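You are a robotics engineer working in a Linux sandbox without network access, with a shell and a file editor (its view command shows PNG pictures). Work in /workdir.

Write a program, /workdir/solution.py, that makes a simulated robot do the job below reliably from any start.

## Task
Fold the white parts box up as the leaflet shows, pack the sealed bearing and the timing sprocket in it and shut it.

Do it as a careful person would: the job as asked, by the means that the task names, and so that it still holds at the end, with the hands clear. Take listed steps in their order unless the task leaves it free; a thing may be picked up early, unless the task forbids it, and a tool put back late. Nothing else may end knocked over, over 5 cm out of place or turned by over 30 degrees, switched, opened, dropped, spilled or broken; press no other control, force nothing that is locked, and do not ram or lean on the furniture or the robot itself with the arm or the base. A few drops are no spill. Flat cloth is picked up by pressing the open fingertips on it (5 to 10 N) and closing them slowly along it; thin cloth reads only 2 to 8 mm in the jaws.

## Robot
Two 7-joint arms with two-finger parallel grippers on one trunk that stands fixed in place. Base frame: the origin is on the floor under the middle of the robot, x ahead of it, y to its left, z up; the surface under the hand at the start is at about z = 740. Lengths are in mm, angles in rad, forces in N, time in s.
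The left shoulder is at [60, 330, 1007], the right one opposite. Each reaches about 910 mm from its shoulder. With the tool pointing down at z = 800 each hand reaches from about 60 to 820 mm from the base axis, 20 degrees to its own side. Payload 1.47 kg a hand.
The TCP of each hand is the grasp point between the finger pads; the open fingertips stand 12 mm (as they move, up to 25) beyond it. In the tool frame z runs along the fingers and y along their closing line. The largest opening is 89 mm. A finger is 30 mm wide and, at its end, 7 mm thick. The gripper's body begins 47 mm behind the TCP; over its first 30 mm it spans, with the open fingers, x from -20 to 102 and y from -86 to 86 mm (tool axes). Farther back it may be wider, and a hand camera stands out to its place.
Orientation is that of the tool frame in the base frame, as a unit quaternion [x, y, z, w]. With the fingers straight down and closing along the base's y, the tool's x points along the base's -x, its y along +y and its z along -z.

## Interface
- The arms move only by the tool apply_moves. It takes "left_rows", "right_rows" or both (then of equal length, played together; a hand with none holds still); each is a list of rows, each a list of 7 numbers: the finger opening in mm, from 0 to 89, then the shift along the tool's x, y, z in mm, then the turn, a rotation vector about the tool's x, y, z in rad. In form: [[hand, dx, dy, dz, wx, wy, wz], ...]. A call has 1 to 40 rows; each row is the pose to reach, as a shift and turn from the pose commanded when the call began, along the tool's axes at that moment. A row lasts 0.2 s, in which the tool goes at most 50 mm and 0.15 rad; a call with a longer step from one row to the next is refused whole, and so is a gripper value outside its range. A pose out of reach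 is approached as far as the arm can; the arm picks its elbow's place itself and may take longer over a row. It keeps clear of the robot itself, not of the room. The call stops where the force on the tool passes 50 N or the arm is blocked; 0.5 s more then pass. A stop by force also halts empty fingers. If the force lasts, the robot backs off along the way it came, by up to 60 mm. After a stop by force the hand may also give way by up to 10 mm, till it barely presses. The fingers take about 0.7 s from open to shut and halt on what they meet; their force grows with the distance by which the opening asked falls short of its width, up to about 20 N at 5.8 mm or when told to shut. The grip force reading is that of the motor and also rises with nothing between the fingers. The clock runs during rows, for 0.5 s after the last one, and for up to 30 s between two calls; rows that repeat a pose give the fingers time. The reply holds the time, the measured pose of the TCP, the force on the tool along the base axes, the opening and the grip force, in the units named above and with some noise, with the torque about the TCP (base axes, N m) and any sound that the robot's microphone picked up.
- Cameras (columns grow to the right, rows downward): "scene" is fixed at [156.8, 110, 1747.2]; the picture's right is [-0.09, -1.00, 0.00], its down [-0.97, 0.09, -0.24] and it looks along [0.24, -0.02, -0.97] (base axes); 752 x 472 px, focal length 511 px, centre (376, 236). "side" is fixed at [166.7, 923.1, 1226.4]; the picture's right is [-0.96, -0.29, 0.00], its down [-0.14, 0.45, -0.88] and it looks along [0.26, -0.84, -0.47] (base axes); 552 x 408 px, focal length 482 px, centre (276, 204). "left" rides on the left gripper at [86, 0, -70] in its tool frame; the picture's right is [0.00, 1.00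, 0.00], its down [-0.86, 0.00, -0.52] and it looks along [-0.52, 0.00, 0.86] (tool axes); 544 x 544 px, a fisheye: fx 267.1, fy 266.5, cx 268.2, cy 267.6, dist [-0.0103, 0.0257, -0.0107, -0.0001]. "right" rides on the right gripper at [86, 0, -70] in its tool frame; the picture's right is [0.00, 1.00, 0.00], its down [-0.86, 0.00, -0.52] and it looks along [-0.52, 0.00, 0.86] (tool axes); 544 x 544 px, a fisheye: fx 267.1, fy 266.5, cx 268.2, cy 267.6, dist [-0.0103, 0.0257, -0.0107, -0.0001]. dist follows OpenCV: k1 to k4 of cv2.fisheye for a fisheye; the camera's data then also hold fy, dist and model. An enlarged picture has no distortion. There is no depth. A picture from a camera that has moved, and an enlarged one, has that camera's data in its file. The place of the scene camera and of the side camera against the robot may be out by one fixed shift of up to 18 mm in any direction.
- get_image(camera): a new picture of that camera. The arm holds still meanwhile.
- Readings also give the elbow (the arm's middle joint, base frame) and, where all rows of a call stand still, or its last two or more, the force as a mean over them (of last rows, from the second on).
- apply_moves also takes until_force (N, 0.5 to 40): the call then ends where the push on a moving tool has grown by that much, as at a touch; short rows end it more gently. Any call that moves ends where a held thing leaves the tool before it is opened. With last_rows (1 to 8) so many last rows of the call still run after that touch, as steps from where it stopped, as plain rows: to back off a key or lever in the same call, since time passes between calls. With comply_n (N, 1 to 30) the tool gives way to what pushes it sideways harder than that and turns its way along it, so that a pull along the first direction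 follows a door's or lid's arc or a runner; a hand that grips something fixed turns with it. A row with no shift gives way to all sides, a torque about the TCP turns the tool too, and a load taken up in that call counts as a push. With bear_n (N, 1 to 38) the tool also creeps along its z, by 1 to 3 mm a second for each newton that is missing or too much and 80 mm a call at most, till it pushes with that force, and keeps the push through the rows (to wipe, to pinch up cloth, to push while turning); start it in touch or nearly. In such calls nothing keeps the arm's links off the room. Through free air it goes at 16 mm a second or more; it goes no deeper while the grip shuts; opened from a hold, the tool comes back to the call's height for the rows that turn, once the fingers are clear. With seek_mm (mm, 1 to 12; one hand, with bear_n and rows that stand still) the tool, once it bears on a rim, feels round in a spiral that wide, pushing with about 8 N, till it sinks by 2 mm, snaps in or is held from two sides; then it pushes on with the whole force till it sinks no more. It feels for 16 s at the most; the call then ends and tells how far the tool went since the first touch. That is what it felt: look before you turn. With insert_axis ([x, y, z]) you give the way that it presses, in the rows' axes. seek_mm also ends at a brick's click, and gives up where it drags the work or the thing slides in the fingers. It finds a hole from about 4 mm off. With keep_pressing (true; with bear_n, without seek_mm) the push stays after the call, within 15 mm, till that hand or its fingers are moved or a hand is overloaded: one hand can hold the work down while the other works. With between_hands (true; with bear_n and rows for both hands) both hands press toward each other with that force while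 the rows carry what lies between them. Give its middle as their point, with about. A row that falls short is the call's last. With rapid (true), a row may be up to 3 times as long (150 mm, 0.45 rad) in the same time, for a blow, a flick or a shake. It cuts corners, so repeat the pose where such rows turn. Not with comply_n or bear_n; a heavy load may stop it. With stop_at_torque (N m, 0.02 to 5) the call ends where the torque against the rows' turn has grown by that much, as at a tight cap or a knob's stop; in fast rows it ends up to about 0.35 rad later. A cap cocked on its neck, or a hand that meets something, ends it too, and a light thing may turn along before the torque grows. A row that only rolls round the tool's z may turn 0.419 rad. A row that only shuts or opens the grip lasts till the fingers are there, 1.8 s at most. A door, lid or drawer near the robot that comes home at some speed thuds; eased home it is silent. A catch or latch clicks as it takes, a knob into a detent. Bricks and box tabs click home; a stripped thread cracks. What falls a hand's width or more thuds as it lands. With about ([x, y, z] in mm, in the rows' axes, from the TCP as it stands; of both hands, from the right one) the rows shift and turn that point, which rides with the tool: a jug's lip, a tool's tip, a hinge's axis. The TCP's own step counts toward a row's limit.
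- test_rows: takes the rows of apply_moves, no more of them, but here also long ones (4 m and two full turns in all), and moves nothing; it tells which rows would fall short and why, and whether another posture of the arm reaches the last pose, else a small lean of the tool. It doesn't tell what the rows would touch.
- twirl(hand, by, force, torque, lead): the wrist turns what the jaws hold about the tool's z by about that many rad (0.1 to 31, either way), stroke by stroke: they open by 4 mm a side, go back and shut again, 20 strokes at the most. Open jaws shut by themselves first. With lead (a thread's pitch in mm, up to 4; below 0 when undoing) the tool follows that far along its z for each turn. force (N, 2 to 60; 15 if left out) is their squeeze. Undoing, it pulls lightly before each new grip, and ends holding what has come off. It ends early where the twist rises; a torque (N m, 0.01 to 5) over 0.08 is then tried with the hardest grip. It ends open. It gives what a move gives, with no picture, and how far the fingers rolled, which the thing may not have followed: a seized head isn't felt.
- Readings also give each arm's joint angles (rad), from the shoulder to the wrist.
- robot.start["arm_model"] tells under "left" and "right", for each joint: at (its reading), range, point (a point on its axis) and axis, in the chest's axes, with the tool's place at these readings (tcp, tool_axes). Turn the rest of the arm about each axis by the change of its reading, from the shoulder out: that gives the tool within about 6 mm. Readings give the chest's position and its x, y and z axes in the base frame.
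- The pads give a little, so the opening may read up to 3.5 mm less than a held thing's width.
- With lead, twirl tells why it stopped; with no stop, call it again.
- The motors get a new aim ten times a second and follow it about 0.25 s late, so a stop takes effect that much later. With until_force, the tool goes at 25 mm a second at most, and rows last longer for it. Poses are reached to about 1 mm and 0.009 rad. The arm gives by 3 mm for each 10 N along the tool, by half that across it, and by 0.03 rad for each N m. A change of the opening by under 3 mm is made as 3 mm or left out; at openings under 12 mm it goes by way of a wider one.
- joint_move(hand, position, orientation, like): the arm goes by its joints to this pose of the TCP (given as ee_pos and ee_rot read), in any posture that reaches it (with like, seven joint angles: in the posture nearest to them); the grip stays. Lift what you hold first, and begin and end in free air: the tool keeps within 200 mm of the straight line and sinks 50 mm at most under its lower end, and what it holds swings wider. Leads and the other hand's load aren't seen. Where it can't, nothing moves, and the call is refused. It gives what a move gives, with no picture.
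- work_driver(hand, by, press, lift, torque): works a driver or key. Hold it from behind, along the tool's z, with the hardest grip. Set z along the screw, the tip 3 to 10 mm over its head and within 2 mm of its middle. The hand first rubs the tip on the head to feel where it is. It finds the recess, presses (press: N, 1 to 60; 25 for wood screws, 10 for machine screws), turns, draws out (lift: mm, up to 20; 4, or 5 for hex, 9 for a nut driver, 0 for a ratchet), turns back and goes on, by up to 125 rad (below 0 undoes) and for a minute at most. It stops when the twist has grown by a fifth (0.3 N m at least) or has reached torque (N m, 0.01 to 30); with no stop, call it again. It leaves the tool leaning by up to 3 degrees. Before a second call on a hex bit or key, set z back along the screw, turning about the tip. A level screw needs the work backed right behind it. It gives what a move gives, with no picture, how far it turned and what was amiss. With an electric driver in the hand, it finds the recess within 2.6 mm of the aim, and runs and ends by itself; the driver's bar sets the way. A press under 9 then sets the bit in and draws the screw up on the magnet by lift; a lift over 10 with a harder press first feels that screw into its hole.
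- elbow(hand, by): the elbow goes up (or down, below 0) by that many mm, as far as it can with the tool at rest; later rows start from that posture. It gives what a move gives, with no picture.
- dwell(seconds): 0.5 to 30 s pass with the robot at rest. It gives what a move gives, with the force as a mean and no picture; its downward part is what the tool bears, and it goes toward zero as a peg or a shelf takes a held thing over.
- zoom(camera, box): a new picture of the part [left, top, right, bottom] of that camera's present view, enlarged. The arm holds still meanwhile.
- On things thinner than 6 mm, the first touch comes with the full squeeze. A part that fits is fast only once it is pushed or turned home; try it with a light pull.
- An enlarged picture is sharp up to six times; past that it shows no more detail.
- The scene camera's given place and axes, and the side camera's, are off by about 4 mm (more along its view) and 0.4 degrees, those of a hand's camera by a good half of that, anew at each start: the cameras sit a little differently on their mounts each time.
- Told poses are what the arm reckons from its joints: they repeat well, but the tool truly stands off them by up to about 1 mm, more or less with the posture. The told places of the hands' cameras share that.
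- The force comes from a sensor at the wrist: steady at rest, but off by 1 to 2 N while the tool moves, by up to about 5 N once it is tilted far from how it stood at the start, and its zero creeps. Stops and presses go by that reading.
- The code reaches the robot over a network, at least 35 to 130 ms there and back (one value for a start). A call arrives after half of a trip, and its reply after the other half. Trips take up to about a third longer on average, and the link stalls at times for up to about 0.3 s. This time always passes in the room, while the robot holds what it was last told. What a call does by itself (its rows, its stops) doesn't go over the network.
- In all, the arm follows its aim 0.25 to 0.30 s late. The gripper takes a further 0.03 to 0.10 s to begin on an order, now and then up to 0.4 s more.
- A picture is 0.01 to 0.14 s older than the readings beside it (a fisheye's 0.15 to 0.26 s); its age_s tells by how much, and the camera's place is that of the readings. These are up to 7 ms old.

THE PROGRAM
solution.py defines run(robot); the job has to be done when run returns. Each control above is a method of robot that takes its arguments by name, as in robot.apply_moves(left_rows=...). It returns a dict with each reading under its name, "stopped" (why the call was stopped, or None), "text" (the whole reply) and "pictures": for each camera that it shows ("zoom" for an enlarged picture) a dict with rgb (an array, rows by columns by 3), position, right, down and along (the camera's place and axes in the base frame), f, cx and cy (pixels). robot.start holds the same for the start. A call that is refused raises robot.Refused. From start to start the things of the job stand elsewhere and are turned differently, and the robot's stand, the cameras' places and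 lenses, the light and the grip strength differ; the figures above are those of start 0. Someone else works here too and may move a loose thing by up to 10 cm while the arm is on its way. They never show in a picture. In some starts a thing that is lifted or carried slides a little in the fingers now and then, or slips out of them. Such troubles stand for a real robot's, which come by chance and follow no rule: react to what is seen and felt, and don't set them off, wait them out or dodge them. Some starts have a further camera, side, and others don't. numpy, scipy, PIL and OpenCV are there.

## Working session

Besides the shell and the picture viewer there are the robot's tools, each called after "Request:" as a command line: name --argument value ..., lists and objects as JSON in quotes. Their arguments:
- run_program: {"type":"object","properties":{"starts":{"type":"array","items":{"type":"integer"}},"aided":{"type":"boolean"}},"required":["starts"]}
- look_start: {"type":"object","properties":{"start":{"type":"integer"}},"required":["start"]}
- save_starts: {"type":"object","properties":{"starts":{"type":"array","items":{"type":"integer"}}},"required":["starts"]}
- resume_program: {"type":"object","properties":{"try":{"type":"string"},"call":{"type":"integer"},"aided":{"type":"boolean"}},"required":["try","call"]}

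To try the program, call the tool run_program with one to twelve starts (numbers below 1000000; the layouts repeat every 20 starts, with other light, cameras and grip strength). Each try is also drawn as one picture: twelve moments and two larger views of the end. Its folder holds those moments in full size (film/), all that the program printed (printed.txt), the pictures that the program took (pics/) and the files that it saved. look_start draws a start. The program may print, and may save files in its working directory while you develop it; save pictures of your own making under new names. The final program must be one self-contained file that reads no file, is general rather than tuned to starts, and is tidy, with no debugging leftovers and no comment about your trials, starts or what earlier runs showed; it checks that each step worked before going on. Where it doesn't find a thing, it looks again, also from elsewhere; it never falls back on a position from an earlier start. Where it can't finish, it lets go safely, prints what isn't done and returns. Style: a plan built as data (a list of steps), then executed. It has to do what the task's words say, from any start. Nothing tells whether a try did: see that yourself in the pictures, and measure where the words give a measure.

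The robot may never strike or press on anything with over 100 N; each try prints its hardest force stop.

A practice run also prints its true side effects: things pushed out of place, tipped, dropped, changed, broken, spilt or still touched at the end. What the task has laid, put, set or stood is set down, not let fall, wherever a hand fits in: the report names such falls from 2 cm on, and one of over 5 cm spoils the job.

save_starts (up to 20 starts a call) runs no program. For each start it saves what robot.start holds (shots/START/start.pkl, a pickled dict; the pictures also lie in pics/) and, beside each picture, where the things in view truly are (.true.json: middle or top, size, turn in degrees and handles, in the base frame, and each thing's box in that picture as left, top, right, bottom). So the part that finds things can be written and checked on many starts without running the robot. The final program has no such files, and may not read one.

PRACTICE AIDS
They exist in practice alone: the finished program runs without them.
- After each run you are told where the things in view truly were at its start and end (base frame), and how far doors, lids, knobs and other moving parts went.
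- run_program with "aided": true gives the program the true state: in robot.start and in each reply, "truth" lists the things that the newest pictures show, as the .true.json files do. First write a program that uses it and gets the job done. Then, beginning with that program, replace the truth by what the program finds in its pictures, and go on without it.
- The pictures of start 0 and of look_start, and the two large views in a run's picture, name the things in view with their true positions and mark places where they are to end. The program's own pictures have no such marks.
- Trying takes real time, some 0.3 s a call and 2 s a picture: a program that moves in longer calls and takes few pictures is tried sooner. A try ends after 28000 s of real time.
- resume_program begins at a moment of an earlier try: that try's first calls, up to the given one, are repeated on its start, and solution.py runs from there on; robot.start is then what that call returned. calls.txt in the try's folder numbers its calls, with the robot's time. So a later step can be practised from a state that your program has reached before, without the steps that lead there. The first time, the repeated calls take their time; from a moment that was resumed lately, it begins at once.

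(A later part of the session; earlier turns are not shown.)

```bash
cd /workdir/dev; ls; cat mkfinal; wc -l core.py model.py eyes.py ops.py job.py; ls /workdir; ls /workdir/runs | tail -15
```

```text
core.py
dbg.py
ed.py
eyes.py
job.py
lg
lgg
lib.py
mk
mkfinal
mock.py
model.py
mont.py
old
ops.py
rect.py
rg
rl.py
stat.py
tr.py
tt.py
vlib.py
x1.py
x10.py
x2.py
x3.py
x4.py
x5.py
x6.py
x7.py
x8.py
x9.py
#!/usr/bin/env python3
import os,re
os.chdir('/workdir/dev')
s=''.join(open(f).read() for f in ('core.py','model.py','eyes.py','ops.py','job.py'))
s=''.join(l for l in s.splitlines(True) if not re.match(r'\s*(LOG\(|PEEK\(|SCORES\[)',l))
s=re.sub(r'\n{4,}','\n\n\n',s).rstrip('\n')+'\n'
open('../solution.py','w').write(s)
  253 core.py
  123 model.py
  272 eyes.py
  173 ops.py
  687 job.py
 1508 total
__pycache__
dev
dev_054
dev_055
dev_061
dev_079
dev_082
dev_091
dev_final_a
final_a.py
final_b.py
final_c.py
final_d.py
pics
runs
shots
solution.py
start0
tab.py
v
095_start80
095_start90
096_start130
096_start131
096_start132
096_start133
096_start134
096_start135
096_start136
096_start137
096_start138
096_start139
097_start135
097_start137
098_start80
```

```bash
cd /workdir/dev; cat job.py
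```

```text
# ---------------------------------------------------------------- what is known of the scene

SIGN = {"left": 1, "right": -1}
RIGHT_SHOULDER = vec(60, -330)
PARK_Y = {"left": 320.0, "right": -130.0}
PARK_HEIGHT = 246.0
WALLS = 87.0    # how far the box's walls stand from its middle


class Job:
    """The robot, and what it has seen of the box, the parts and the bench."""

    def __init__(self, robot):
        self.rig = Rig(robot)
        self.cameras = {hand: Camera() for hand in HANDS}
        self.box = self.bench = self.spot = None
        self.parts, self.packed = {}, dict.fromkeys(PARTS, False)
        self.attempt, self.trouble, self.tabs_home = 0, None, False

    def views(self, hands=HANDS):
        return [View(self.rig.picture(hand), self.cameras[hand]) for hand in hands]

    def overview(self):
        """Pictures of the whole bench from high up, with the hands turned both ways; from elsewhere at each attempt."""
        views, aside = [], (0, -30, 60, -90)[self.attempt % 4]
        for yaw, x in ((0, 420), (180, 520)):
            self.stand({hand: vec(x + aside, (200 - aside / 2) * sign, TABLE_Z + 280, yaw * sign, 0, 0, 0)
                        for hand, sign in SIGN.items()})
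            views += self.views()
        return views

    def stand(self, poses):
        """Go to upright poses high up, turn there, and come to rest with the elbows up."""
        rig = self.rig
        rig.move({hand: [np.r_[pose[:3], rig.aim[hand][3], 0, 0, pose[6]]] for hand, pose in poses.items()})
        rig.move({hand: [pose] for hand, pose in poses.items()}, rest=2)
        for hand, pose in poses.items():
            if abs(rig.reading[hand + "_joint angles"][2]) > 0.5:
                rig.straighten(hand, pose)
                rig.go(hand, pose, rest=1)

    def parking(self, hand, yaw, gap=0.0):
        """A place from which the hand's camera looks down on its end of the box."""
        x, y = max(self.spot.origin[0], 430) - 86, PARK_Y[hand] + np.clip(self.box.origin[1], -100, 0)
        return vec(x, y, TABLE_Z + PARK_HEIGHT, SIGN[hand] * max(SIGN[hand] * yaw, 12), 0, 0, gap)

    def park(self, yaw=180):
        self.rig.rise(HANDS, 120)
        self.stand({hand: self.parking(hand, yaw * SIGN[hand]) for hand in HANDS})

    def look(self, before, after):
        """Clear the view and measure the box and the parts again."""
        self.park()
        views = self.views()
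        box = track(views, self.box, before, after)
        if box is None:
            views += self.overview()
            box = track(views, self.box, before, after)
            self.park()
        if box is None:
            raise Failed("the box cannot be made out")
        self.box = box
        for name, known in self.parts.items():
            if self.sees(views, name, box.origin[:2], 66) or self.sees(views, name, known, 130):
                self.packed[name] = self.is_stowed(name)

    def place_of(self, name):
        return self.box.local(np.r_[self.parts[name], TABLE_Z])[:2]

    def is_stowed(self, name):
        """Whether the part lies in the box, clear of the lid's wings and flap or else where no finger fits."""
        x, y = abs(self.place_of(name))
        return (x < 50 and y < 20) or (38 < x < WALLS and 38 < y < WALLS)

    def sees(self, views, name, middle, half):
        """Whether the part shows within `half` of `middle`; if so, its place is noted."""
        seen = find_part(views, name, middle, np.broadcast_to(half, 2), self.box, self.bench)
        if seen is not None:
            self.parts[name] = seen
        return seen is not None

    def reach(self, goals, eyes=None):
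        """From the parking places to the goals, one hand after the other, if the box still lies as seen."""
        rig = self.rig
        self.stand({hand: self.parking(hand, goal[3], goal[6]) for hand, goal in goals.items()})
        for hand, goal in goals.items():
            rig.go(hand, changed(goal, z=max(goal[2], TABLE_Z + 110)), rest=2)
        self.confirm(eyes or goals)
        rig.move({hand: [goal] for hand, goal in goals.items()}, speed=150.0, rest=2)
        for hand in goals:
            rig.tare(hand)

    def confirm(self, hands, least=0.52, parts=()):
        """Give up the attempt unless the box still lies as seen, with these parts stowed in it."""
        views = self.views(hands)
        if agreement(views, self.box) < least * (0.58 if self.attempt else 1):
            raise Failed("the box has been moved")
        for name in parts:
            if self.sees(views, name, self.box.origin[:2], 66) and not self.is_stowed(name):
                raise Failed(f"the {name} has been moved")

    def let_go(self):
        """Open what pinches the card and draw each hand back along its fingers, the holding hand last."""
        rig = self.rig
        for hand in sorted(HANDS, key=lambda hand: rig.force(hand)[2]):
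            pose = rig.pose(hand)
            if pose[2] < TABLE_Z + 120:
                with suppress(Failed, rig.robot.Refused):
                    rig.go(hand, pose, speed=40.0)
                    if 1.5 < rig.width(hand) < (62 if pose[2] < TABLE_Z + 45 else 44):
                        rig.grip(hand, max(62, rig.width(hand) + 15))
                    rig.go(hand, shifted(rig.aim[hand], -70 * orientation(pose)[:, 2]), speed=80.0)


# ---------------------------------------------------------------- getting ready

def survey(job):
    """Find the blank, the parts and a free place to work in."""
    if not job.attempt:
        for hand in HANDS:
            job.rig.straighten(hand, vec(420, 200 * SIGN[hand], TABLE_Z + 280, 0, 0, 0, 0))
    views = job.overview()
    box = search(views, Box(480, 60, 0), 240, 60)
    box = refine(views, box, (12, 8, 6, 4, 2.5, 2, 2), calibrate=True)
    if agreement(views, box) < 0.6:
        raise Failed("the blank cannot be made out")
    job.box, job.bench = box, Bench(views, box)
    job.spot = free_spot(job.bench)
    locate_parts(job, views, PARTS)


def locate_parts(job, views, names):
    for name in names:
        if not job.sees(views, name, (500, -50), (340, 500)):
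            raise Failed(f"the {name} cannot be found")


def free_spot(bench):
    """Where the blank lies square to the robot, on the bench, clear of the leaflet and in easy reach."""
    def cost(spot):
        outline = spot.edges()[0]
        crowded = max(0, 50 - bench.read(bench.room, outline).min())
        overhang = max(0, 20 - bench.read(bench.inside, outline).min())
        return 100 * crowded + 10 * overhang + abs(spot.origin[0] - 450)
    return min((Box(x, 0, 0) for x in range(350, 511, 5)), key=cost)


def between(box, goal, share):
    return Box(*(box.numbers() + (goal.numbers() - box.numbers()) * share)[:3])


def leeway(job, points):
    """How far a part's middle at these points is from the blank's way to its spot and the fingers' places there."""
    swept = [between(job.box, job.spot, share).distance(points) for share in np.linspace(0, 1, 9)]
    fingers = [np.linalg.norm((points - job.spot.point(place))[..., :2], axis=-1) - 20
               for place in ((0, -222, 0), (-160, 0, 0), (160, 0, 0))]
    return np.min(swept + fingers, 0)


def out_of_the_way(job, name):
    return leeway(job, np.r_[job.parts[name], TABLE_Z]) > 42


def move_aside(job, name):
    """Set the part down at the nearest place where it hinders nothing."""
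    bench, grid = job.bench, job.bench.grid
    free = (leeway(job, grid) > 65) & (job.spot.local(grid)[..., 1] < -130)
    free &= (bench.read(bench.inside, grid) > 50) & (bench.read(bench.room, grid) > 90)
    free &= abs(np.linalg.norm(grid[..., :2] - RIGHT_SHOULDER, axis=-1) - 430) < 190
    for other in job.parts.keys() - {name}:
        free &= np.linalg.norm(grid[..., :2] - job.parts[other], axis=-1) > 100
    if not free.any():
        raise Failed(f"there is no room for the {name}")
    goal = grid[free][np.linalg.norm(grid[free][:, :2] - job.parts[name], axis=1).argmin()]
    held = pick_up(job, name)
    carry(job, name, [held, np.r_[goal[:2], held[2:]]], 0.0)


def lies_near(job, spot):
    return np.linalg.norm(job.box.origin - spot.origin) < 18 and abs(job.box.yaw - spot.yaw) < 6


def slide_box(job, goal):
    """Press on the card where it lies flat and draw the box along the bench."""
    rig, box = job.rig, job.box
    front = -117 if abs(box.folds["front wall"]) < 8 else -10
    holds = {"right": ((0, front, CARD), -180, (0, -10))}
    if box.folds["back wall"] < 8:
        holds["left"] = (0, 225, CARD), 180, (0, 10)

    def spots(box):
        return {hand: box.pose(*hold) for hand, hold in holds.items()}
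    job.reach({hand: hover(spot) for hand, spot in spots(box).items()})
    press_down(rig, spots(box), 8.0)
    stages = [spots(between(box, goal, share)) for share in np.linspace(0, 1, 21)]
    rig.move({hand: [rig.aim[hand] + stage[hand] - stages[0][hand] for stage in stages] for hand in holds},
             speed=50.0, rest=2)
    lag = {hand: (stages[-1][hand] - rig.pose(hand))[:3] * (1, 1, 0) for hand in holds}
    rig.move({hand: [shifted(rig.aim[hand], lag[hand])] for hand in holds}, speed=30.0, rest=2)
    job.box = goal.folded(box.folds)


def calibrate(job):
    """See the blank with both hands turned both ways, which shows how the cameras sit on them."""
    views = []
    for yaw, shift in ((0, 130), (180, 0)):
        job.stand({hand: shifted(job.parking(hand, yaw * SIGN[hand]), vec(shift, 0, 0)) for hand in HANDS})
        views += job.views()
    job.box = refine(views, job.box, (6, 4, 2.5, 2, 2), calibrate=True)


def level_hands(job):
    """Touch the flat blank with both hands, which shows how far off each arm reckons its height."""
    rig = job.rig
    spots = {"left": job.box.pose((0, 200, CARD), 180), "right": job.box.pose((0, -60, CARD), -180)}
    job.reach({hand: hover(spot) for hand, spot in spots.items()})
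    press_down(rig, spots, 8.0)
    LOG('level', *(f"{rig.pose(hand)[2] - TABLE_Z - CARD:.2f} F{rig.force(hand)[2]:.1f}" for hand in HANDS))
    if any(abs(rig.pose(hand)[2] - TABLE_Z - CARD) > 5 for hand in HANDS):
        raise Failed("the blank does not lie flat under the hands")
    for hand in HANDS:
        rig.set_height(hand, TABLE_Z + CARD)
    rig.rise(HANDS, 120)


# ---------------------------------------------------------------- folding

def fold_side(job, where):
    rig, box, side = job.rig, job.box, SIDES[where]
    crease = Crease(rig, box, "right", 0, (86.5 * side, 0), (side, 0), 52.0)
    hold = box.pose((0, 35, CARD), 270, (0, 28))
    job.reach({"right": crease.ready(), "left": hover(hold)})
    press_down(rig, {"left": hold})
    if box.folds[f"{where} side"] < 15:
        crease.prise(11.0)
    crease.fold_over(151, 8, aside=(0, -25, 0))


def fold_ear(job, where, end):
    """One hand pinches the side wall upright, the other sweeps the ear round."""
    rig, box, side, way = job.rig, job.box, SIDES[where], {"front": -1, "back": 1}[end]
    holder, sweeper = ("left", "right") if end == "front" else ("right", "left")

    def arc(degrees):
        cos, sin = np.cos(np.radians(degrees)), np.sin(np.radians(degrees))
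        ear, behind = vec(-side * sin, way * cos, 0), vec(side * cos, way * sin, 0)
        return box.pose(vec(86.5 * side, 88.3 * way, 22) + 38 * ear + behind * (1.5 + abs(behind) @ [FINGER, 10, 0]), 0)
    first = min(-10, box.folds[f"{where} {end} ear"]) - 16
    job.reach({sweeper: changed(arc(first), z=TABLE_Z + 85),
               holder: box.pose((86.5 * side, -42 * way, 28), -270 * way, (0, -20 * way), gap=56)})
    rig.grip(holder, 0)
    rig.go(sweeper, arc(first), speed=70.0)
    rig.go(sweeper, *map(arc, np.linspace(first + 6, 172, 32)), speed=60.0, rest=2)
    rig.go(sweeper, *map(arc, np.linspace(166, 65, 9)), changed(arc(65), z=TABLE_Z + 85), speed=100.0)
    rig.grip(holder, 56)


def hold_floor(job, goal):
    """The left hand holds the box down by its floor; the right one stands ready at `goal`."""
    hold = job.box.pose((0, 38, CARD), 270, (0, 17))
    job.reach({"right": goal, "left": hover(hold)})
    press_down(job.rig, {"left": hold})
    return hold


def raise_front(job):
    """Stand the front wall up and crease the inner wall in over the ears."""
    rig, box = job.rig, job.box
    crease = Crease(rig, box, "right", -270, (0, -91.5), (0, -1), 107.8)
    hold_floor(job, crease.ready())
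    if box.folds["front wall"] < 12:
        crease.prise(6.0, upto=42, sag=3.0)
    else:
        rig.go("right", crease.pose(100, 25), crease.pose(75, 55), speed=60.0)
    up = (60, 72), (40, 80), (15, 88), (0, 92), (-12, 90), (26, 90), (30, 75)
    over = (14, 80), (0, 81), (-10, 78), (-17, 72), (-22, 64), (-24, 57)    # no sliding, which would push the ears in
    rig.go("right", *(crease.pose(*point) for point in up + over), speed=40.0, rest=2)
    PEEK(job, 'top')
    flat = box.pose((0, -80, 53), -270, (0, 8))     # the tabs reach their slots only if the upper crease is well set
    rig.bear({"right": (flat, crease.push(-1, 26))}, within=4.0)
    PEEK(job, 'flat')
    if crease.where()[1] > 56.5:
        raise Failed("the wall's top does not lie flat")
    rig.go("right", crease.pose(-25, 61), crease.pose(-72, 60), speed=40.0, rest=2)
    PEEK(job, 'over')
    rig.go("right", *(box.pose(on_inner_wall(90, roll, 40) + (0, FINGER, -3), -270) for roll in (105, 120, 135)),
           speed=30.0, rest=2)
    PEEK(job, 'hook')
    rig.go("right", *(crease.pose(*point) for point in ((-72, 50), (-60, 70), (-30, 100), (0, 110))), speed=50.0)


def roll_front(job):
    """With one finger on either side, turn the inner wall down and squeeze it against the front wall."""
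    rig, box = job.rig, job.box

    def upright(tip, lean):
        """The upper fingertip on the inner wall, while the lower one holds the front wall square."""
        return from_front(box, tip, lean, (tip[1] + 93.5) / np.cos(np.radians(lean)))

    def astride(z, lean, gap, span):
        return box.pose((0, -93 + span / 2, z), -180, (0, -lean), gap)

    def follow(*poses):
        for pose in poses:
            for _ in range(3):
                try:
                    rig.go("right", pose, speed=30.0, rest=3)
                    break
                except Slipped:     # the springy wall gives way between the jaws
                    press_down(rig, {"left": hold})
            PEEK(job, 'roll')
    start, *rising = (from_front(box, vec(0, y, z), 40, 33) for y, z in ((-152, 48), (-110, 56), (-68, 61)))
    hold = hold_floor(job, start)
    follow(*rising)
    follow(*(upright(on_inner_wall(90, roll, 36), (180 - roll) / 2) for roll in (115, 135, 150)))
    follow(astride(18, 3, 30, 30))
    if rig.width("right") > 40:
        raise Failed("the inner wall has jammed between the jaws")
    for _ in range(5):
        gap = rig.width("right")
        follow(astride(6, 0, gap + 2, gap), astride(6, 9, 0, gap - 8))
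        if rig.width("right") < 18:
            break
        follow(astride(12, 9, 0, gap - 8))
< truncated lines 327-333 >
...05), speed=80.0)
    press_tabs(job)


def press_tabs(job):
    rig, top = job.rig, job.box.pose((0, -88, 56), -270)
    rig.go("right", changed(top, z=TABLE_Z + 105), hover(top), rest=2)
    rig.tare("right")
    PEEK(job, 'above')
    for force in (8, 16, 25, 34):
        rig.bear({"right": (changed(top, z=min(top[2], rig.pose("right")[2])), UP * force)})
        PEEK(job, 'pressed')
    job.tabs_home = rig.clicks >= 2 or (rig.force("right")[2] > 18 and 52 < rig.pose("right")[2] - TABLE_Z < 57)
    rig.rise(["right"], 110)


def fold_back(job):
    """Hold the back wall down, swing the tray up square to it, and let it back."""
    rig, box = job.rig, job.box
    crease = Crease(rig, box, "right", -270, (0, 91.5), (0, -1), 184.5)
    hold = box.pose((0, 122, CARD), 270, (0, 25))
    job.reach({"right": crease.ready(), "left": hover(hold)})
    press_down(rig, {"left": hold})
    crease.prise(6.0, upto=42)
    crease.swing((42, 50, 62, 76, 90, 76, 62, 48, 36), 6.0)
    rig.go("right", crease.pose(168, 80), crease.pose(192, 70), speed=40.0)
    PEEK(job, 'clear')
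    ease_off(rig, "left", 25)


def fold_wing(job, where):
    rig, box, side = job.rig, job.box, SIDES[where]
    crease = Crease(rig, box, "left", 0, (82 * side, 236), (side, 0), 44.3)
    hold = box.pose((-48 * side, 220, CARD), -270, (0, -24))
    job.reach({"left": crease.ready(), "right": hover(hold)})
    press_down(rig, {"right": hold})
    if box.folds[f"{where} wing"] < 15:
        crease.prise({"near": 13.0, "far": 11.0}[where])
    crease.fold_over(173, 2, aside=(0, 20, 0))
    rig.rise(["left"], 150)
    ease_off(rig, "right", 70)


def fold_flap(job):
    """The flap is left short of square: its spring is what keeps the lid shut."""
    rig, box = job.rig, job.box
    crease = Crease(rig, box, "left", 270, (0, 316), (0, 1), 43.5)
    hold = box.pose((0, 200, CARD), -270, (0, -10))
    job.reach({"left": crease.ready(), "right": hover(hold)})
    press_down(rig, {"right": hold})
    if box.folds["flap"] < 15:
        crease.prise(11.0)
    crease.fold_over(112, 0)
    rig.rise(["left"], 190)
    ease_off(rig, "right", 60)


def crease_lid(job):
    """Get under the lid's end, hold the back wall down, and stand the lid up."""
    rig, box = job.rig, job.box

    def lift(speed, *angles):
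        rig.go("left", *(from_behind(box, on_back(158, 0, angle)) for angle in angles), speed=speed)
    hold, outside = box.pose((0, 116, CARD), -270, (0, -14)), from_behind(box, vec(0, 356, 13))
    job.reach({"right": hover(hold, 25), "left": outside})
    lift(80.0, 5)
    PEEK(job, 'under')
    press_down(rig, {"right": hold})
    PEEK(job, 'held')
    lift(110.0, *range(10, 86, 5))
    PEEK(job, 'up')
    lift(120.0, *range(80, 19, -5))
    PEEK(job, 'down')
    ease_off(rig, "right", 25)
    PEEK(job, 'eased')
    rig.go("left", outside)


# ---------------------------------------------------------------- packing and shutting

LOOKOUT = vec(40, 0, 62)    # where the fingertips stand, from a part, for the hand's camera to see it whole


def grasp_frame(job, name):
    """The part's place, turned so that the hand reaches it and the open fingers keep clear of other things."""
    middle, side = job.parts[name], np.sign(abs(job.place_of(name)).max() - WALLS)

    def clearance(yaw):
        frame = Frame(*middle, yaw)
        fingers = frame.point([(x, y, 0) for x in (-FINGER, 0, FINGER) for y in (-45, 45)])
        others = [np.linalg.norm(fingers[:, :2] - job.parts[other], axis=1).min() - 25
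                  for other in job.parts.keys() - {name}]
        reach = 230 - abs(np.linalg.norm(frame.point(LOOKOUT)[:2] - RIGHT_SHOULDER) - 470)
        walls = side * (np.abs(job.box.local(fingers)[:, :2]).max(1) - WALLS) - 21
        return min(30, reach, *others, *walls)
    heading = np.degrees(np.arctan2(*(middle - RIGHT_SHOULDER)[::-1]))
    return Frame(*middle, max(min(0, heading - 20) - np.arange(0, 255, 15), key=clearance))


def sight(job, name):
    """Bring the right hand's camera close over the part, and tell whether it shows there."""
    rig = job.rig
    job.stand({hand: job.parking(hand, 0 if hand == "right" else 180) for hand in HANDS})
    rig.go("right", grasp_frame(job, name).pose(LOOKOUT + UP * 50, 0))
    for _ in range(3):
        known = job.parts[name]
        rig.go("right", grasp_frame(job, name).pose(LOOKOUT, 0), rest=2)
        if not job.sees(job.views(["right"]), name, known, 110):
            break
        LOG('seen', name, known, job.parts[name], SCORES[name])
        if np.linalg.norm(job.parts[name] - known) < 15:
            return True
    rig.rise(["right"], 120)
    return False


def pick_up(job, name):
    """Grip the part from above, and tell the pose in which it would be lifted a little."""
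    rig = job.rig
    if not sight(job, name):
        locate_parts(job, job.overview(), [name])
        if not sight(job, name):
            raise Failed(f"the {name} is not where it was seen")
    frame = grasp_frame(job, name)
    level, gap = (CARD, 64) if abs(job.place_of(name)).max() < WALLS else (0, 76)
    rig.go("right", frame.pose((0, 0, 62), 0, gap=gap), rest=2)
    rig.go("right", frame.pose((0, 0, level + 3), 0, gap=gap), speed=60.0, rest=2)
    job.confirm(["left"])
    rig.grip("right", 40, rest=4)
    if not is_holding(rig):
        rig.grip("right", gap)
        raise Failed(f"the jaws did not get the {name}")
    return frame.pose((0, 0, level + 28), 0, gap=40)


def is_holding(rig):
    return 44 < rig.width("right") < 56


def set_down(job, name, way, level):
    """Lift the part to the way's first pose, follow the way, and lower it till the surface at `level` takes it."""
    rig = job.rig
    rig.go("right", way[0], speed=60.0)
    rig.go("right", *way[1:], speed=120.0, rest=2)
    if not is_holding(rig):
        raise Failed(f"the {name} slipped out of the jaws")
    rig.tare("right")
    for z in (18, 14, 10, 7, 4.5, 2):
        rig.go("right", changed(way[-1], z=TABLE_Z + level + z), speed=60.0 if z == 18 else 20.0, rest=2)
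        if rig.force("right")[2] > 2.5:
            break
    PEEK(job, 'low')
    LOG('set', z, rig.force('right'), rig.width('right'))
    rig.grip("right", 64, rest=3)
    job.parts[name] = way[-1][:2]


def carry(job, name, way, level):
    """Set the part down at the way's end or, if that fails with the part still held, back where it was."""
    try:
        set_down(job, name, way, level)
    except Failed:
        if is_holding(job.rig):
            set_down(job, name, [changed(pose, z=TABLE_Z + 90) for pose in (job.rig.aim["right"], way[0])], 0.0)
        raise


def pack(job, name):
    """Carry the part low to the box and just over its wall, or move it to its place within the box."""
    box = job.box
    other, = (job.parts[other] for other in job.parts.keys() - {name})
    slot = max((vec(x, 0) for x in (-35, 35, -44, 44)),
               key=lambda slot: min(66, np.linalg.norm(box.point((*slot, 0))[:2] - other)))
    held = pick_up(job, name)

    def at(place, z):
        return box.pose((*place, z), -180 * (held[3] < -90), gap=held[6])
    start = job.place_of(name)
    near = start * 150 / abs(start).max()
    if abs(start).max() < WALLS:
        way = [np.r_[at(slot, 31)[:3], held[3:]]]
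    else:
        way = [np.r_[at(near, 28)[:3], held[3:]], at(near, 28), at(near, 68), at(np.clip(near, -40, 40), 68)]
    carry(job, name, [held, *way, at(slot, 31)], CARD)


def on_lid(box, lid, gap=56):
    """The right hand's upper fingertip on the lid's end, the lower one in front of the flap."""
    return from_front(box, on_back(153, 88, lid), 20, gap)


def on_flap(box, lid, flap):
    """The right hand's lower fingertip on the flap, the upper one just over the lid."""
    return from_front(box, on_back(20, 88, lid, flap), 45, 30, finger=-1)


def bring_lid_over(job):
    """The left hand pushes the lid over, leaves it to the right one, and goes to back the box."""
    rig, box = job.rig, job.box
    wall, lid = box.folds["back wall"], box.folds["lid"]
    stop = box.pose((0, -96.4, 38), -180, (0, -58))
    job.reach({"right": shifted(stop, box.axes @ (0, -12, 0))}, eyes=["left"])
    job.confirm(["left"], 0.75, PARTS)
    rig.go("left", *(from_behind(box, vec(0, 280, z)) for z in (110, 40)), speed=150.0, rest=2)
    rig.tare("left")
    rig.move({"right": [stop], "left": [from_behind(box, on_back(25, wall - 10, lid - 10))]}, speed=80.0)
    rig.go("left", *(from_behind(box, on_back(25, *folds)) for folds in np.linspace((wall, lid), (75, 55), 4)),
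           from_behind(box, on_back(25, 87, 58), 45), from_behind(box, on_back(60, 87, 66), 30), speed=40.0, rest=2)
    PEEK(job, 'over')
    clear = box.axes @ (0, -40, 0)
    rig.go("right", shifted(stop, clear), shifted(on_flap(box, 58, 55), clear), on_flap(box, 58, 55), speed=80.0)
    rig.go("right", on_flap(box, 70, 62), speed=30.0, rest=2)
    PEEK(job, 'flap')
    rig.go("left", from_behind(box, on_back(60, 87, 40), 30), from_behind(box, vec(0, 112, 85)),
           from_behind(box, vec(0, 108, 40)), speed=80.0)
    rig.go("left", from_behind(box, on_back(40, 88)), speed=30.0, rest=2)


def tuck_flap(job, lid):
    """Steer the flap in behind the front wall, further in if it lands on the wall's top."""
    rig, box = job.rig, job.box
    rig.go("right", on_flap(box, lid, 80), on_flap(box, lid, 112), speed=30.0, rest=2)
    PEEK(job, 'aimed')
    for flap in (112, 120):
        rig.go("right", on_flap(box, 76, flap), on_flap(box, 82, flap - 5), speed=30.0, rest=2)
        PEEK(job, 'in')
        if rig.force("right")[2] < 6:
            return rig.go("right", on_lid(box, 83, 30), on_lid(box, 84), speed=12.0, rest=2)
    raise Failed("the flap does not go in")


def shut_lid(job):
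    """Go on from wherever the lid stands: open, with its flap on the front wall, or with its flap in."""
    rig, box = job.rig, job.box
    lid = total(job, "back wall", "lid") - 88
    if lid < 72:
        bring_lid_over(job)
    else:
        job.reach({"right": on_lid(box, 70) if lid > 82 else shifted(on_flap(box, lid, 80), box.axes @ (0, -15, 0)),
                   "left": from_behind(box, vec(0, 125, 40))})
        rig.go("left", from_behind(box, on_back(40, 88)), speed=30.0)
    if lid <= 82:
        tuck_flap(job, max(lid, 72))
    PEEK(job, 'handed')
    for angle in (86, 88, 90, 93):
        rig.go("right", on_lid(box, angle), speed=30.0, rest=2)
        if rig.force("right")[2] > 15:
            raise Failed("something keeps the lid from shutting")
    rig.wait(8)
    PEEK(job, 'pressed')
    rig.go("right", on_lid(box, 80), speed=30.0)
    rig.go("left", shifted(rig.aim["left"], box.axes @ (0, 30, 0)), speed=30.0)


# ---------------------------------------------------------------- the plan

@dataclass
class Step:
    what: str
    act: Callable
    args: tuple = ()
    done: Callable = None                       # the check; without one, the action checks itself
    folds: dict = field(default_factory=dict)   # how the panels should stand afterwards
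    needs: tuple = ()                           # earlier steps that must still hold


def total(job, *names):
    return sum(job.box.folds[name] for name in names)


def panel_step(name, act, args, rest, least, needs, also=()):
    return Step(f"fold the {name}", act, args, lambda job: total(job, name) >= least, {name: rest, **dict(also)}, needs)


def slide_step(what, y, needs=()):
    def goal(job):
        return Box(job.spot.origin[0], y, 0)
    return Step(what, lambda job: slide_box(job, goal(job)), done=lambda job: lies_near(job, goal(job)), needs=needs)


CLEAR = tuple(Step(f"move the {name} out of the way", move_aside, (name,), partial(out_of_the_way, name=name))
              for name in PARTS)
AT_SPOT = (*CLEAR, slide_step("slide the blank to a free place", 0.0, CLEAR))
LID_AT_HAND = (slide_step("slide the lid within easy reach", -100.0),)
PACKED = tuple(Step(f"pack the {name}", pack, (name,), lambda job, name=name: job.packed[name]) for name in PARTS)

PLAN = [
    Step("find the blank and the parts", survey),
    *AT_SPOT,
    Step("calibrate the cameras", calibrate),
    Step("calibrate the hands' height", level_hands, needs=AT_SPOT),
    *(panel_step(f"{where} side", fold_side, (where,), 85, 76, AT_SPOT,
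                 {f"{where} front ear": -11, f"{where} back ear": -11}) for where in SIDES),
    *(panel_step(f"{where} {end} ear", fold_ear, (where, end), 90, 72, AT_SPOT)
      for end in ("front", "back") for where in SIDES),
    Step("raise the front wall", raise_front, (),
         lambda job: total(job, "front wall") > 35 and total(job, "front wall", "wall top", "inner wall") > 90,
         {"front wall": 51, "wall top": 48, "inner wall": 18}, AT_SPOT),
    Step("roll the inner wall down till its tabs click", roll_front, (),
         lambda job: job.tabs_home and total(job, "front wall") > 78,   # unless locked, the wall springs back
         {"front wall": 89.5, "wall top": 88, "inner wall": 91, "near side": 89, "far side": 89}, AT_SPOT),
    *LID_AT_HAND,
    panel_step("back wall", fold_back, (), 25, 9, LID_AT_HAND),
    *(panel_step(f"{where} wing", fold_wing, (where,), 98, 89, LID_AT_HAND) for where in SIDES),
    panel_step("flap", fold_flap, (), 58, 45, LID_AT_HAND),
    Step("crease the lid", crease_lid, (), lambda job: total(job, "lid") > 25,
         {"back wall": 25, "lid": 34}, LID_AT_HAND),
    *PACKED,
    Step("shut the lid", shut_lid, (),
         lambda job: total(job, "back wall") > 81 and total(job, "back wall", "lid") > 176,
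         {"back wall": 88, "lid": 93, "flap": 86}, PACKED),
]
ATTEMPTS = 5


def tried(job, action, *args):
    """Whether the action ran to its end; if it did not, the hands let go."""
    try:
        action(*args)
    except (Failed, job.rig.robot.Refused) as trouble:
        LOG('TROUBLE', trouble)
        job.trouble = trouble
        job.let_go()
        return False
    return True


def carry_out(job, step):
    """Act, look, and act again till the step's check holds."""
    before = job.box.folds if job.box else {}
    for attempt in range(ATTEMPTS + 1):
        if step.done and step.done(job):
            return
        if attempt == ATTEMPTS:
            raise Failed(job.trouble)
        for need in step.needs:
            carry_out(job, need)
        job.attempt, job.trouble = attempt, "its check does not hold"
        if tried(job, step.act, job, *step.args) and not step.done:
            return
        if job.spot and not any(tried(job, job.look, before, step.folds) for _ in range(2)):
            raise Failed(job.trouble)


def run(robot):
    job = Job(robot)
    for index, step in enumerate(PLAN):
        try:
            LOG('STEP', step.what)
            carry_out(job, step)
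        except Failed as trouble:
            print(f"Could not {step.what}: {trouble}.")
            print("Not done:", "; ".join(left.what for left in PLAN[index:]))
            return
    print("The box is folded, packed and shut.")
```

```bash
cd /workdir/dev; sed -n 295,340p job.py; cat core.py
```

```text
    """With one finger on either side, turn the inner wall down and squeeze it against the front wall."""
    rig, box = job.rig, job.box

    def upright(tip, lean):
        """The upper fingertip on the inner wall, while the lower one holds the front wall square."""
        return from_front(box, tip, lean, (tip[1] + 93.5) / np.cos(np.radians(lean)))

    def astride(z, lean, gap, span):
        return box.pose((0, -93 + span / 2, z), -180, (0, -lean), gap)

    def follow(*poses):
        for pose in poses:
            for _ in range(3):
                try:
                    rig.go("right", pose, speed=30.0, rest=3)
                    break
                except Slipped:     # the springy wall gives way between the jaws
                    press_down(rig, {"left": hold})
            PEEK(job, 'roll')
    start, *rising = (from_front(box, vec(0, y, z), 40, 33) for y, z in ((-152, 48), (-110, 56), (-68, 61)))
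    hold = hold_floor(job, start)
    follow(*rising)
    follow(*(upright(on_inner_wall(90, roll, 36), (180 - roll) / 2) for roll in (115, 135, 150)))
    follow(astride(18, 3, 30, 30))
    if rig.width("right") > 40:
        raise Failed("the inner wall has jammed between the jaws")
    for _ in range(5):
        gap = rig.width("right")
        follow(astride(6, 0, gap + 2, gap), astride(6, 9, 0, gap - 8))
        if rig.width("right") < 18:
            break
        follow(astride(12, 9, 0, gap - 8))
    else:
        raise Failed("the inner wall does not come down")
    follow(astride(5, 0, 0, 11), astride(5, 0, 14, 12), astride(15, 0, 14, 12), astride(15, 0, 0, 11),
           astride(4, 0, 0, 11))
    rig.go("right", rig.pose("right"), speed=30.0)
    rig.grip("right", 40)
    rig.go("right", changed(rig.aim["right"], z=TABLE_Z + 105), speed=80.0)
    press_tabs(job)


def press_tabs(job):
    rig, top = job.rig, job.box.pose((0, -88, 56), -270)
    rig.go("right", changed(top, z=TABLE_Z + 105), hover(top), rest=2)
    rig.tare("right")
"""Fold the white parts box, pack the sealed bearing and the timing sprocket, and shut it."""

from contextlib import suppress
from dataclasses import dataclass, field
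from functools import partial
from typing import Callable

import cv2
import numpy as np
from scipy.spatial.transform import Rotation

HANDS = ("left", "right")
UP = np.array([0.0, 0.0, 1.0])
DOWN = np.diag([-1.0, 1.0, -1.0])
TABLE_Z = 740.0
TIP = np.array([0.0, 0.0, 24.0])    # end of the shut fingers, in the tool frame
FINGER = 15.0                       # half the width of a finger
JOINT_STIFFNESS = np.array([550.0, 500.0, 550.0, 1000.0, 600.0, 500.0, 300.0])  # N m / rad


class Failed(Exception):
    """A step did not do what it should."""


class Slipped(Failed):
    """What the jaws held has left them."""


def vec(*values):
    return np.array(values, float)


def rot_z(degrees):
    return Rotation.from_euler("z", degrees, degrees=True).as_matrix()


# A pose is seven numbers: the end of the shut fingers (x, y, z), the hand's yaw (unwrapped,
# degrees), how far the wrist leans toward +x and +y (degrees), and the opening of the jaws.

def orientation(pose):
    lean = Rotation.from_rotvec([-pose[5], pose[4], 0.0], degrees=True).as_matrix()
    return lean @ rot_z(pose[3]) @ DOWN


def tcp_of(pose):
    return pose[:3] - orientation(pose) @ TIP


def shifted(pose, by):
    return np.r_[pose[:3] + by, pose[3:]]


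def changed(pose, z=None, gap=None):
    pose = pose.copy()
    if z is not None:
        pose[2] = z
    if gap is not None:
        pose[6] = gap
    return pose


def finger_rise(gap):
    """How much shorter the fingers are at this opening than when shut."""
    return 54.3 - np.sqrt(55.0 ** 2 - (gap / 2 - 9.0) ** 2)


class Arm:
    """Kinematics of one arm, from the robot's own description of it."""

    def __init__(self, start, hand):
        model = start["arm_model"][hand]
        axes, origin = np.array(start["chest axes"]).T, np.array(start["chest position"])
        self.zero = np.array(model["at"])
        self.points = np.array(model["point"]) @ axes.T + origin
        self.axes = np.array(model["axis"]) @ axes.T
        self.tcp = axes @ model["tcp"] + origin
        self.tool = Rotation.from_matrix(axes @ np.array(model["tool_axes"]).T).as_matrix()

    def forward(self, joints):
        """Fingertip, orientation and the fingertip's Jacobian at these joint angles."""
        turn, shift, points, axes = np.eye(3), np.zeros(3), [], []
        steps = Rotation.from_rotvec(self.axes * (joints - self.zero)[:, None]).as_matrix()
        for step, point, axis in zip(steps, self.points, self.axes):
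            points.append(turn @ point + shift)
            axes.append(turn @ axis)
            shift = shift + turn @ (point - step @ point)
            turn = turn @ step
        tip = turn @ (self.tcp + self.tool @ TIP) + shift
        return tip, turn @ self.tool, np.vstack([np.cross(axes, tip - points).T, np.transpose(axes)])

    def upright_posture(self, pose):
        """Joint angles for the pose with the elbow straight above the arm's line."""
        joints = vec(0.2, 0.0, 0.0, 2.0, 0.0, 1.2, np.radians(abs(pose[3])) - 2.9)
        free, scale = [0, 1, 3, 4, 5, 6], vec(1, 1, 1, 300, 300, 300)
        for _ in range(40):
            tip, turn, jacobian = self.forward(joints)
            error = np.r_[pose[:3] - tip, Rotation.from_matrix(orientation(pose) @ turn.T).as_rotvec()]
            step = np.linalg.lstsq(jacobian[:, free] * scale[:, None], error * scale, rcond=None)[0]
            joints[free] += np.clip(step, -0.3, 0.3)
        return joints


class Rig:
    """Both arms: moves through poses and keeps track of what they were told."""

    def __init__(self, robot):
        self.robot, self.reading, self.clicks = robot, robot.start, 0
        self.arms = {hand: Arm(robot.start, hand) for hand in HANDS}
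        self.zero = {hand: np.zeros(3) for hand in HANDS}
        self.height_error = dict.fromkeys(HANDS, 0.0)   # how much higher each arm reckons its hand than it is
        self.aim = {hand: vec(0, 0, 0, 0, 0, 0, min(89.0, robot.start[hand + "_width"])) for hand in HANDS}
        for hand in HANDS:
            self.aim[hand] = self.pose(hand)

    def note(self, reply):
        if "left_ee_pos" in reply:
            self.reading = reply
        self.clicks += sum(line.count("click") for line in reply["text"].splitlines() if line.startswith("heard"))
        return reply

    def picture(self, hand):
        return self.note(self.robot.get_image(camera=hand))["pictures"][hand]

    def wait(self, seconds):
        if seconds:
            self.note(self.robot.dwell(seconds=seconds))

    def pose(self, hand):
        """The measured pose, with the opening that was asked for."""
        turn = Rotation.from_quat(self.reading[hand + "_ee_rot"]).as_matrix()
        back = -turn[:, 2]
        lean = back[:2] * np.degrees(np.arctan2(np.hypot(*back[:2]), back[2])) / max(np.hypot(*back[:2]), 1e-9)
        flat = orientation(vec(0, 0, 0, 0, *lean)).T @ turn
        yaw, told = -np.degrees(np.arctan2(flat[1, 0], flat[0, 0])), self.aim[hand]
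        yaw += 360 * np.round((told[3] - yaw) / 360)
        return np.r_[self.reading[hand + "_ee_pos"] + turn @ TIP - UP * self.height_error[hand], yaw, lean, told[6]]

    def set_height(self, hand, z):
        """Correct the arm's reckoning: its fingertips are known to stand at this height."""
        error = self.pose(hand)[2] - z
        self.height_error[hand] += error
        self.aim[hand] = shifted(self.aim[hand], -UP * error)

    def width(self, hand):
        return self.reading[hand + "_width"]

    def force(self, hand):
        return np.array(self.reading[hand + "_contact_force"]) - self.zero[hand]

    def tare(self, hand):
        self.zero[hand] = np.array(self.reading[hand + "_contact_force"])

    def give(self, hand, force):
        """How far the fingertips yield to this force."""
        jacobian = self.arms[hand].forward(np.array(self.reading[hand + "_joint angles"]))[2][:3]
        return jacobian @ (jacobian.T @ force / JOINT_STIFFNESS) / 1000

    def steps(self, hand, way, speed):
        """The way cut into poses that lie one row apart."""
        poses = [self.aim[hand]]
        for goal in way:
            last = poses[-1]
            only_rolls = not np.any(np.r_[(goal - last)[:3], goal[4:6], last[4:6]])
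            turn = abs(goal[3] - last[3]) / (2.5 if only_rolls else 1) + np.hypot(*(goal - last)[4:6])
            far = max(np.linalg.norm(goal[:3] - last[:3]), np.linalg.norm(tcp_of(goal) - tcp_of(last)))
            count = max(1, int(np.ceil(max(far / (0.2 * speed), turn / 7.5) - 1e-6)))
            poses += list(np.linspace(last, goal, count + 1)[1:])
        return poses[1:]

    def rows(self, hand, poses):
        origin, axes = tcp_of(self.aim[hand]), orientation(self.aim[hand]).T
        return [[float(pose[6]), *(axes @ (tcp_of(pose) - origin)).tolist(),
                 *Rotation.from_matrix(axes @ orientation(pose)).as_rotvec().tolist()] for pose in poses]

    def move(self, ways, speed=200.0, rest=0):
        """Move each hand through its list of poses, then stand for `rest` rows."""
        steps = {hand: self.steps(hand, way, speed) for hand, way in ways.items()}
        count = max(map(len, steps.values())) + rest
        for poses in steps.values():
            poses += [poses[-1]] * (count - len(poses))
        first = 0
        while first < count:
            size = 40
            for hand, poses in steps.items():
                turned = [abs(pose[3] - self.aim[hand][3]) > 150 for pose in poses[first:first + 40]]
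                size = min(size, turned.index(True) if any(turned) else 40)
            parts = {hand: poses[first:first + size] for hand, poses in steps.items()}
            reply = self.note(self.robot.apply_moves(**{hand + "_rows": self.rows(hand, part)
                                                        for hand, part in parts.items()}))
            for hand, part in parts.items():
                self.aim[hand] = part[-1]
            self.check(reply, parts)
            first += size

    def check(self, reply, hands):
        """Give up the move if it was stopped or fell short."""
        short = [hand for hand in hands if np.linalg.norm(self.pose(hand)[:3] - self.aim[hand][:3])
                 > 5 + 1.5 * np.linalg.norm(self.force(hand))
                 or abs(self.pose(hand)[3] - self.aim[hand][3]) > 6]
        if reply["stopped"] or short:
            for hand in HANDS if reply["stopped"] else short:
                self.aim[hand] = self.pose(hand)
            why = reply["stopped"] or "out of reach"
            raise (Slipped if "left the tool" in why else Failed)(f"a move was cut short ({why})")

    def go(self, hand, *way, **options):
        self.move({hand: list(way)}, **options)

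    def grip(self, hand, gap, rest=5):
        self.go(hand, changed(self.aim[hand], gap=gap), rest=rest)

    def rise(self, hands, height):
        """Take the load off without dragging anything, then go straight up to this height over the bench."""
        self.move({hand: [shifted(self.pose(hand), UP * 4)] for hand in hands}, speed=40.0)
        self.move({hand: [changed(self.aim[hand], z=max(self.aim[hand][2], TABLE_Z + height))] for hand in hands})

    def straighten(self, hand, pose):
        """Go to a pose high in free air with the elbow upright."""
        position = tcp_of(pose) + UP * self.height_error[hand]
        self.note(self.robot.joint_move(
            hand=hand, position=position.tolist(), like=self.arms[hand].upright_posture(pose).tolist(),
            orientation=Rotation.from_matrix(orientation(pose)).as_quat().tolist()))
        self.aim[hand] = changed(pose, gap=self.aim[hand][6])

    def bear(self, wants, speed=20.0, tries=3, within=1.5):
        """Lean on things: each hand goes to its pose and on until it feels its force."""
        aims = {hand: shifted(pose, -self.give(hand, force)) for hand, (pose, force) in wants.items()}
        for _ in range(tries):
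            self.move({hand: [aim] for hand, aim in aims.items()}, speed=speed, rest=2)
            misses = {hand: force - self.force(hand) for hand, (_, force) in wants.items()}
            worst = max(np.abs(miss).max() for miss in misses.values())
            LOG('bear', *misses.values())
            if worst < within:
                break
            aims = {hand: shifted(aims[hand], -self.give(hand, miss)) for hand, miss in misses.items()}
        return worst


class Frame:
    """The blank's own axes: origin on the table under the middle of its floor, y toward the lid."""

    def __init__(self, x, y, yaw):
        self.origin, self.yaw, self.axes = vec(x, y, TABLE_Z), yaw, rot_z(yaw)

    def point(self, local):
        return self.origin + np.asarray(local, float) @ self.axes.T

    def local(self, point):
        return (np.asarray(point)[..., :3] - self.origin) @ self.axes

    def pose(self, local, yaw, lean=(0, 0), gap=0.0):
        return np.r_[self.point(local), yaw + self.yaw, self.axes[:2, :2] @ lean, gap]
```

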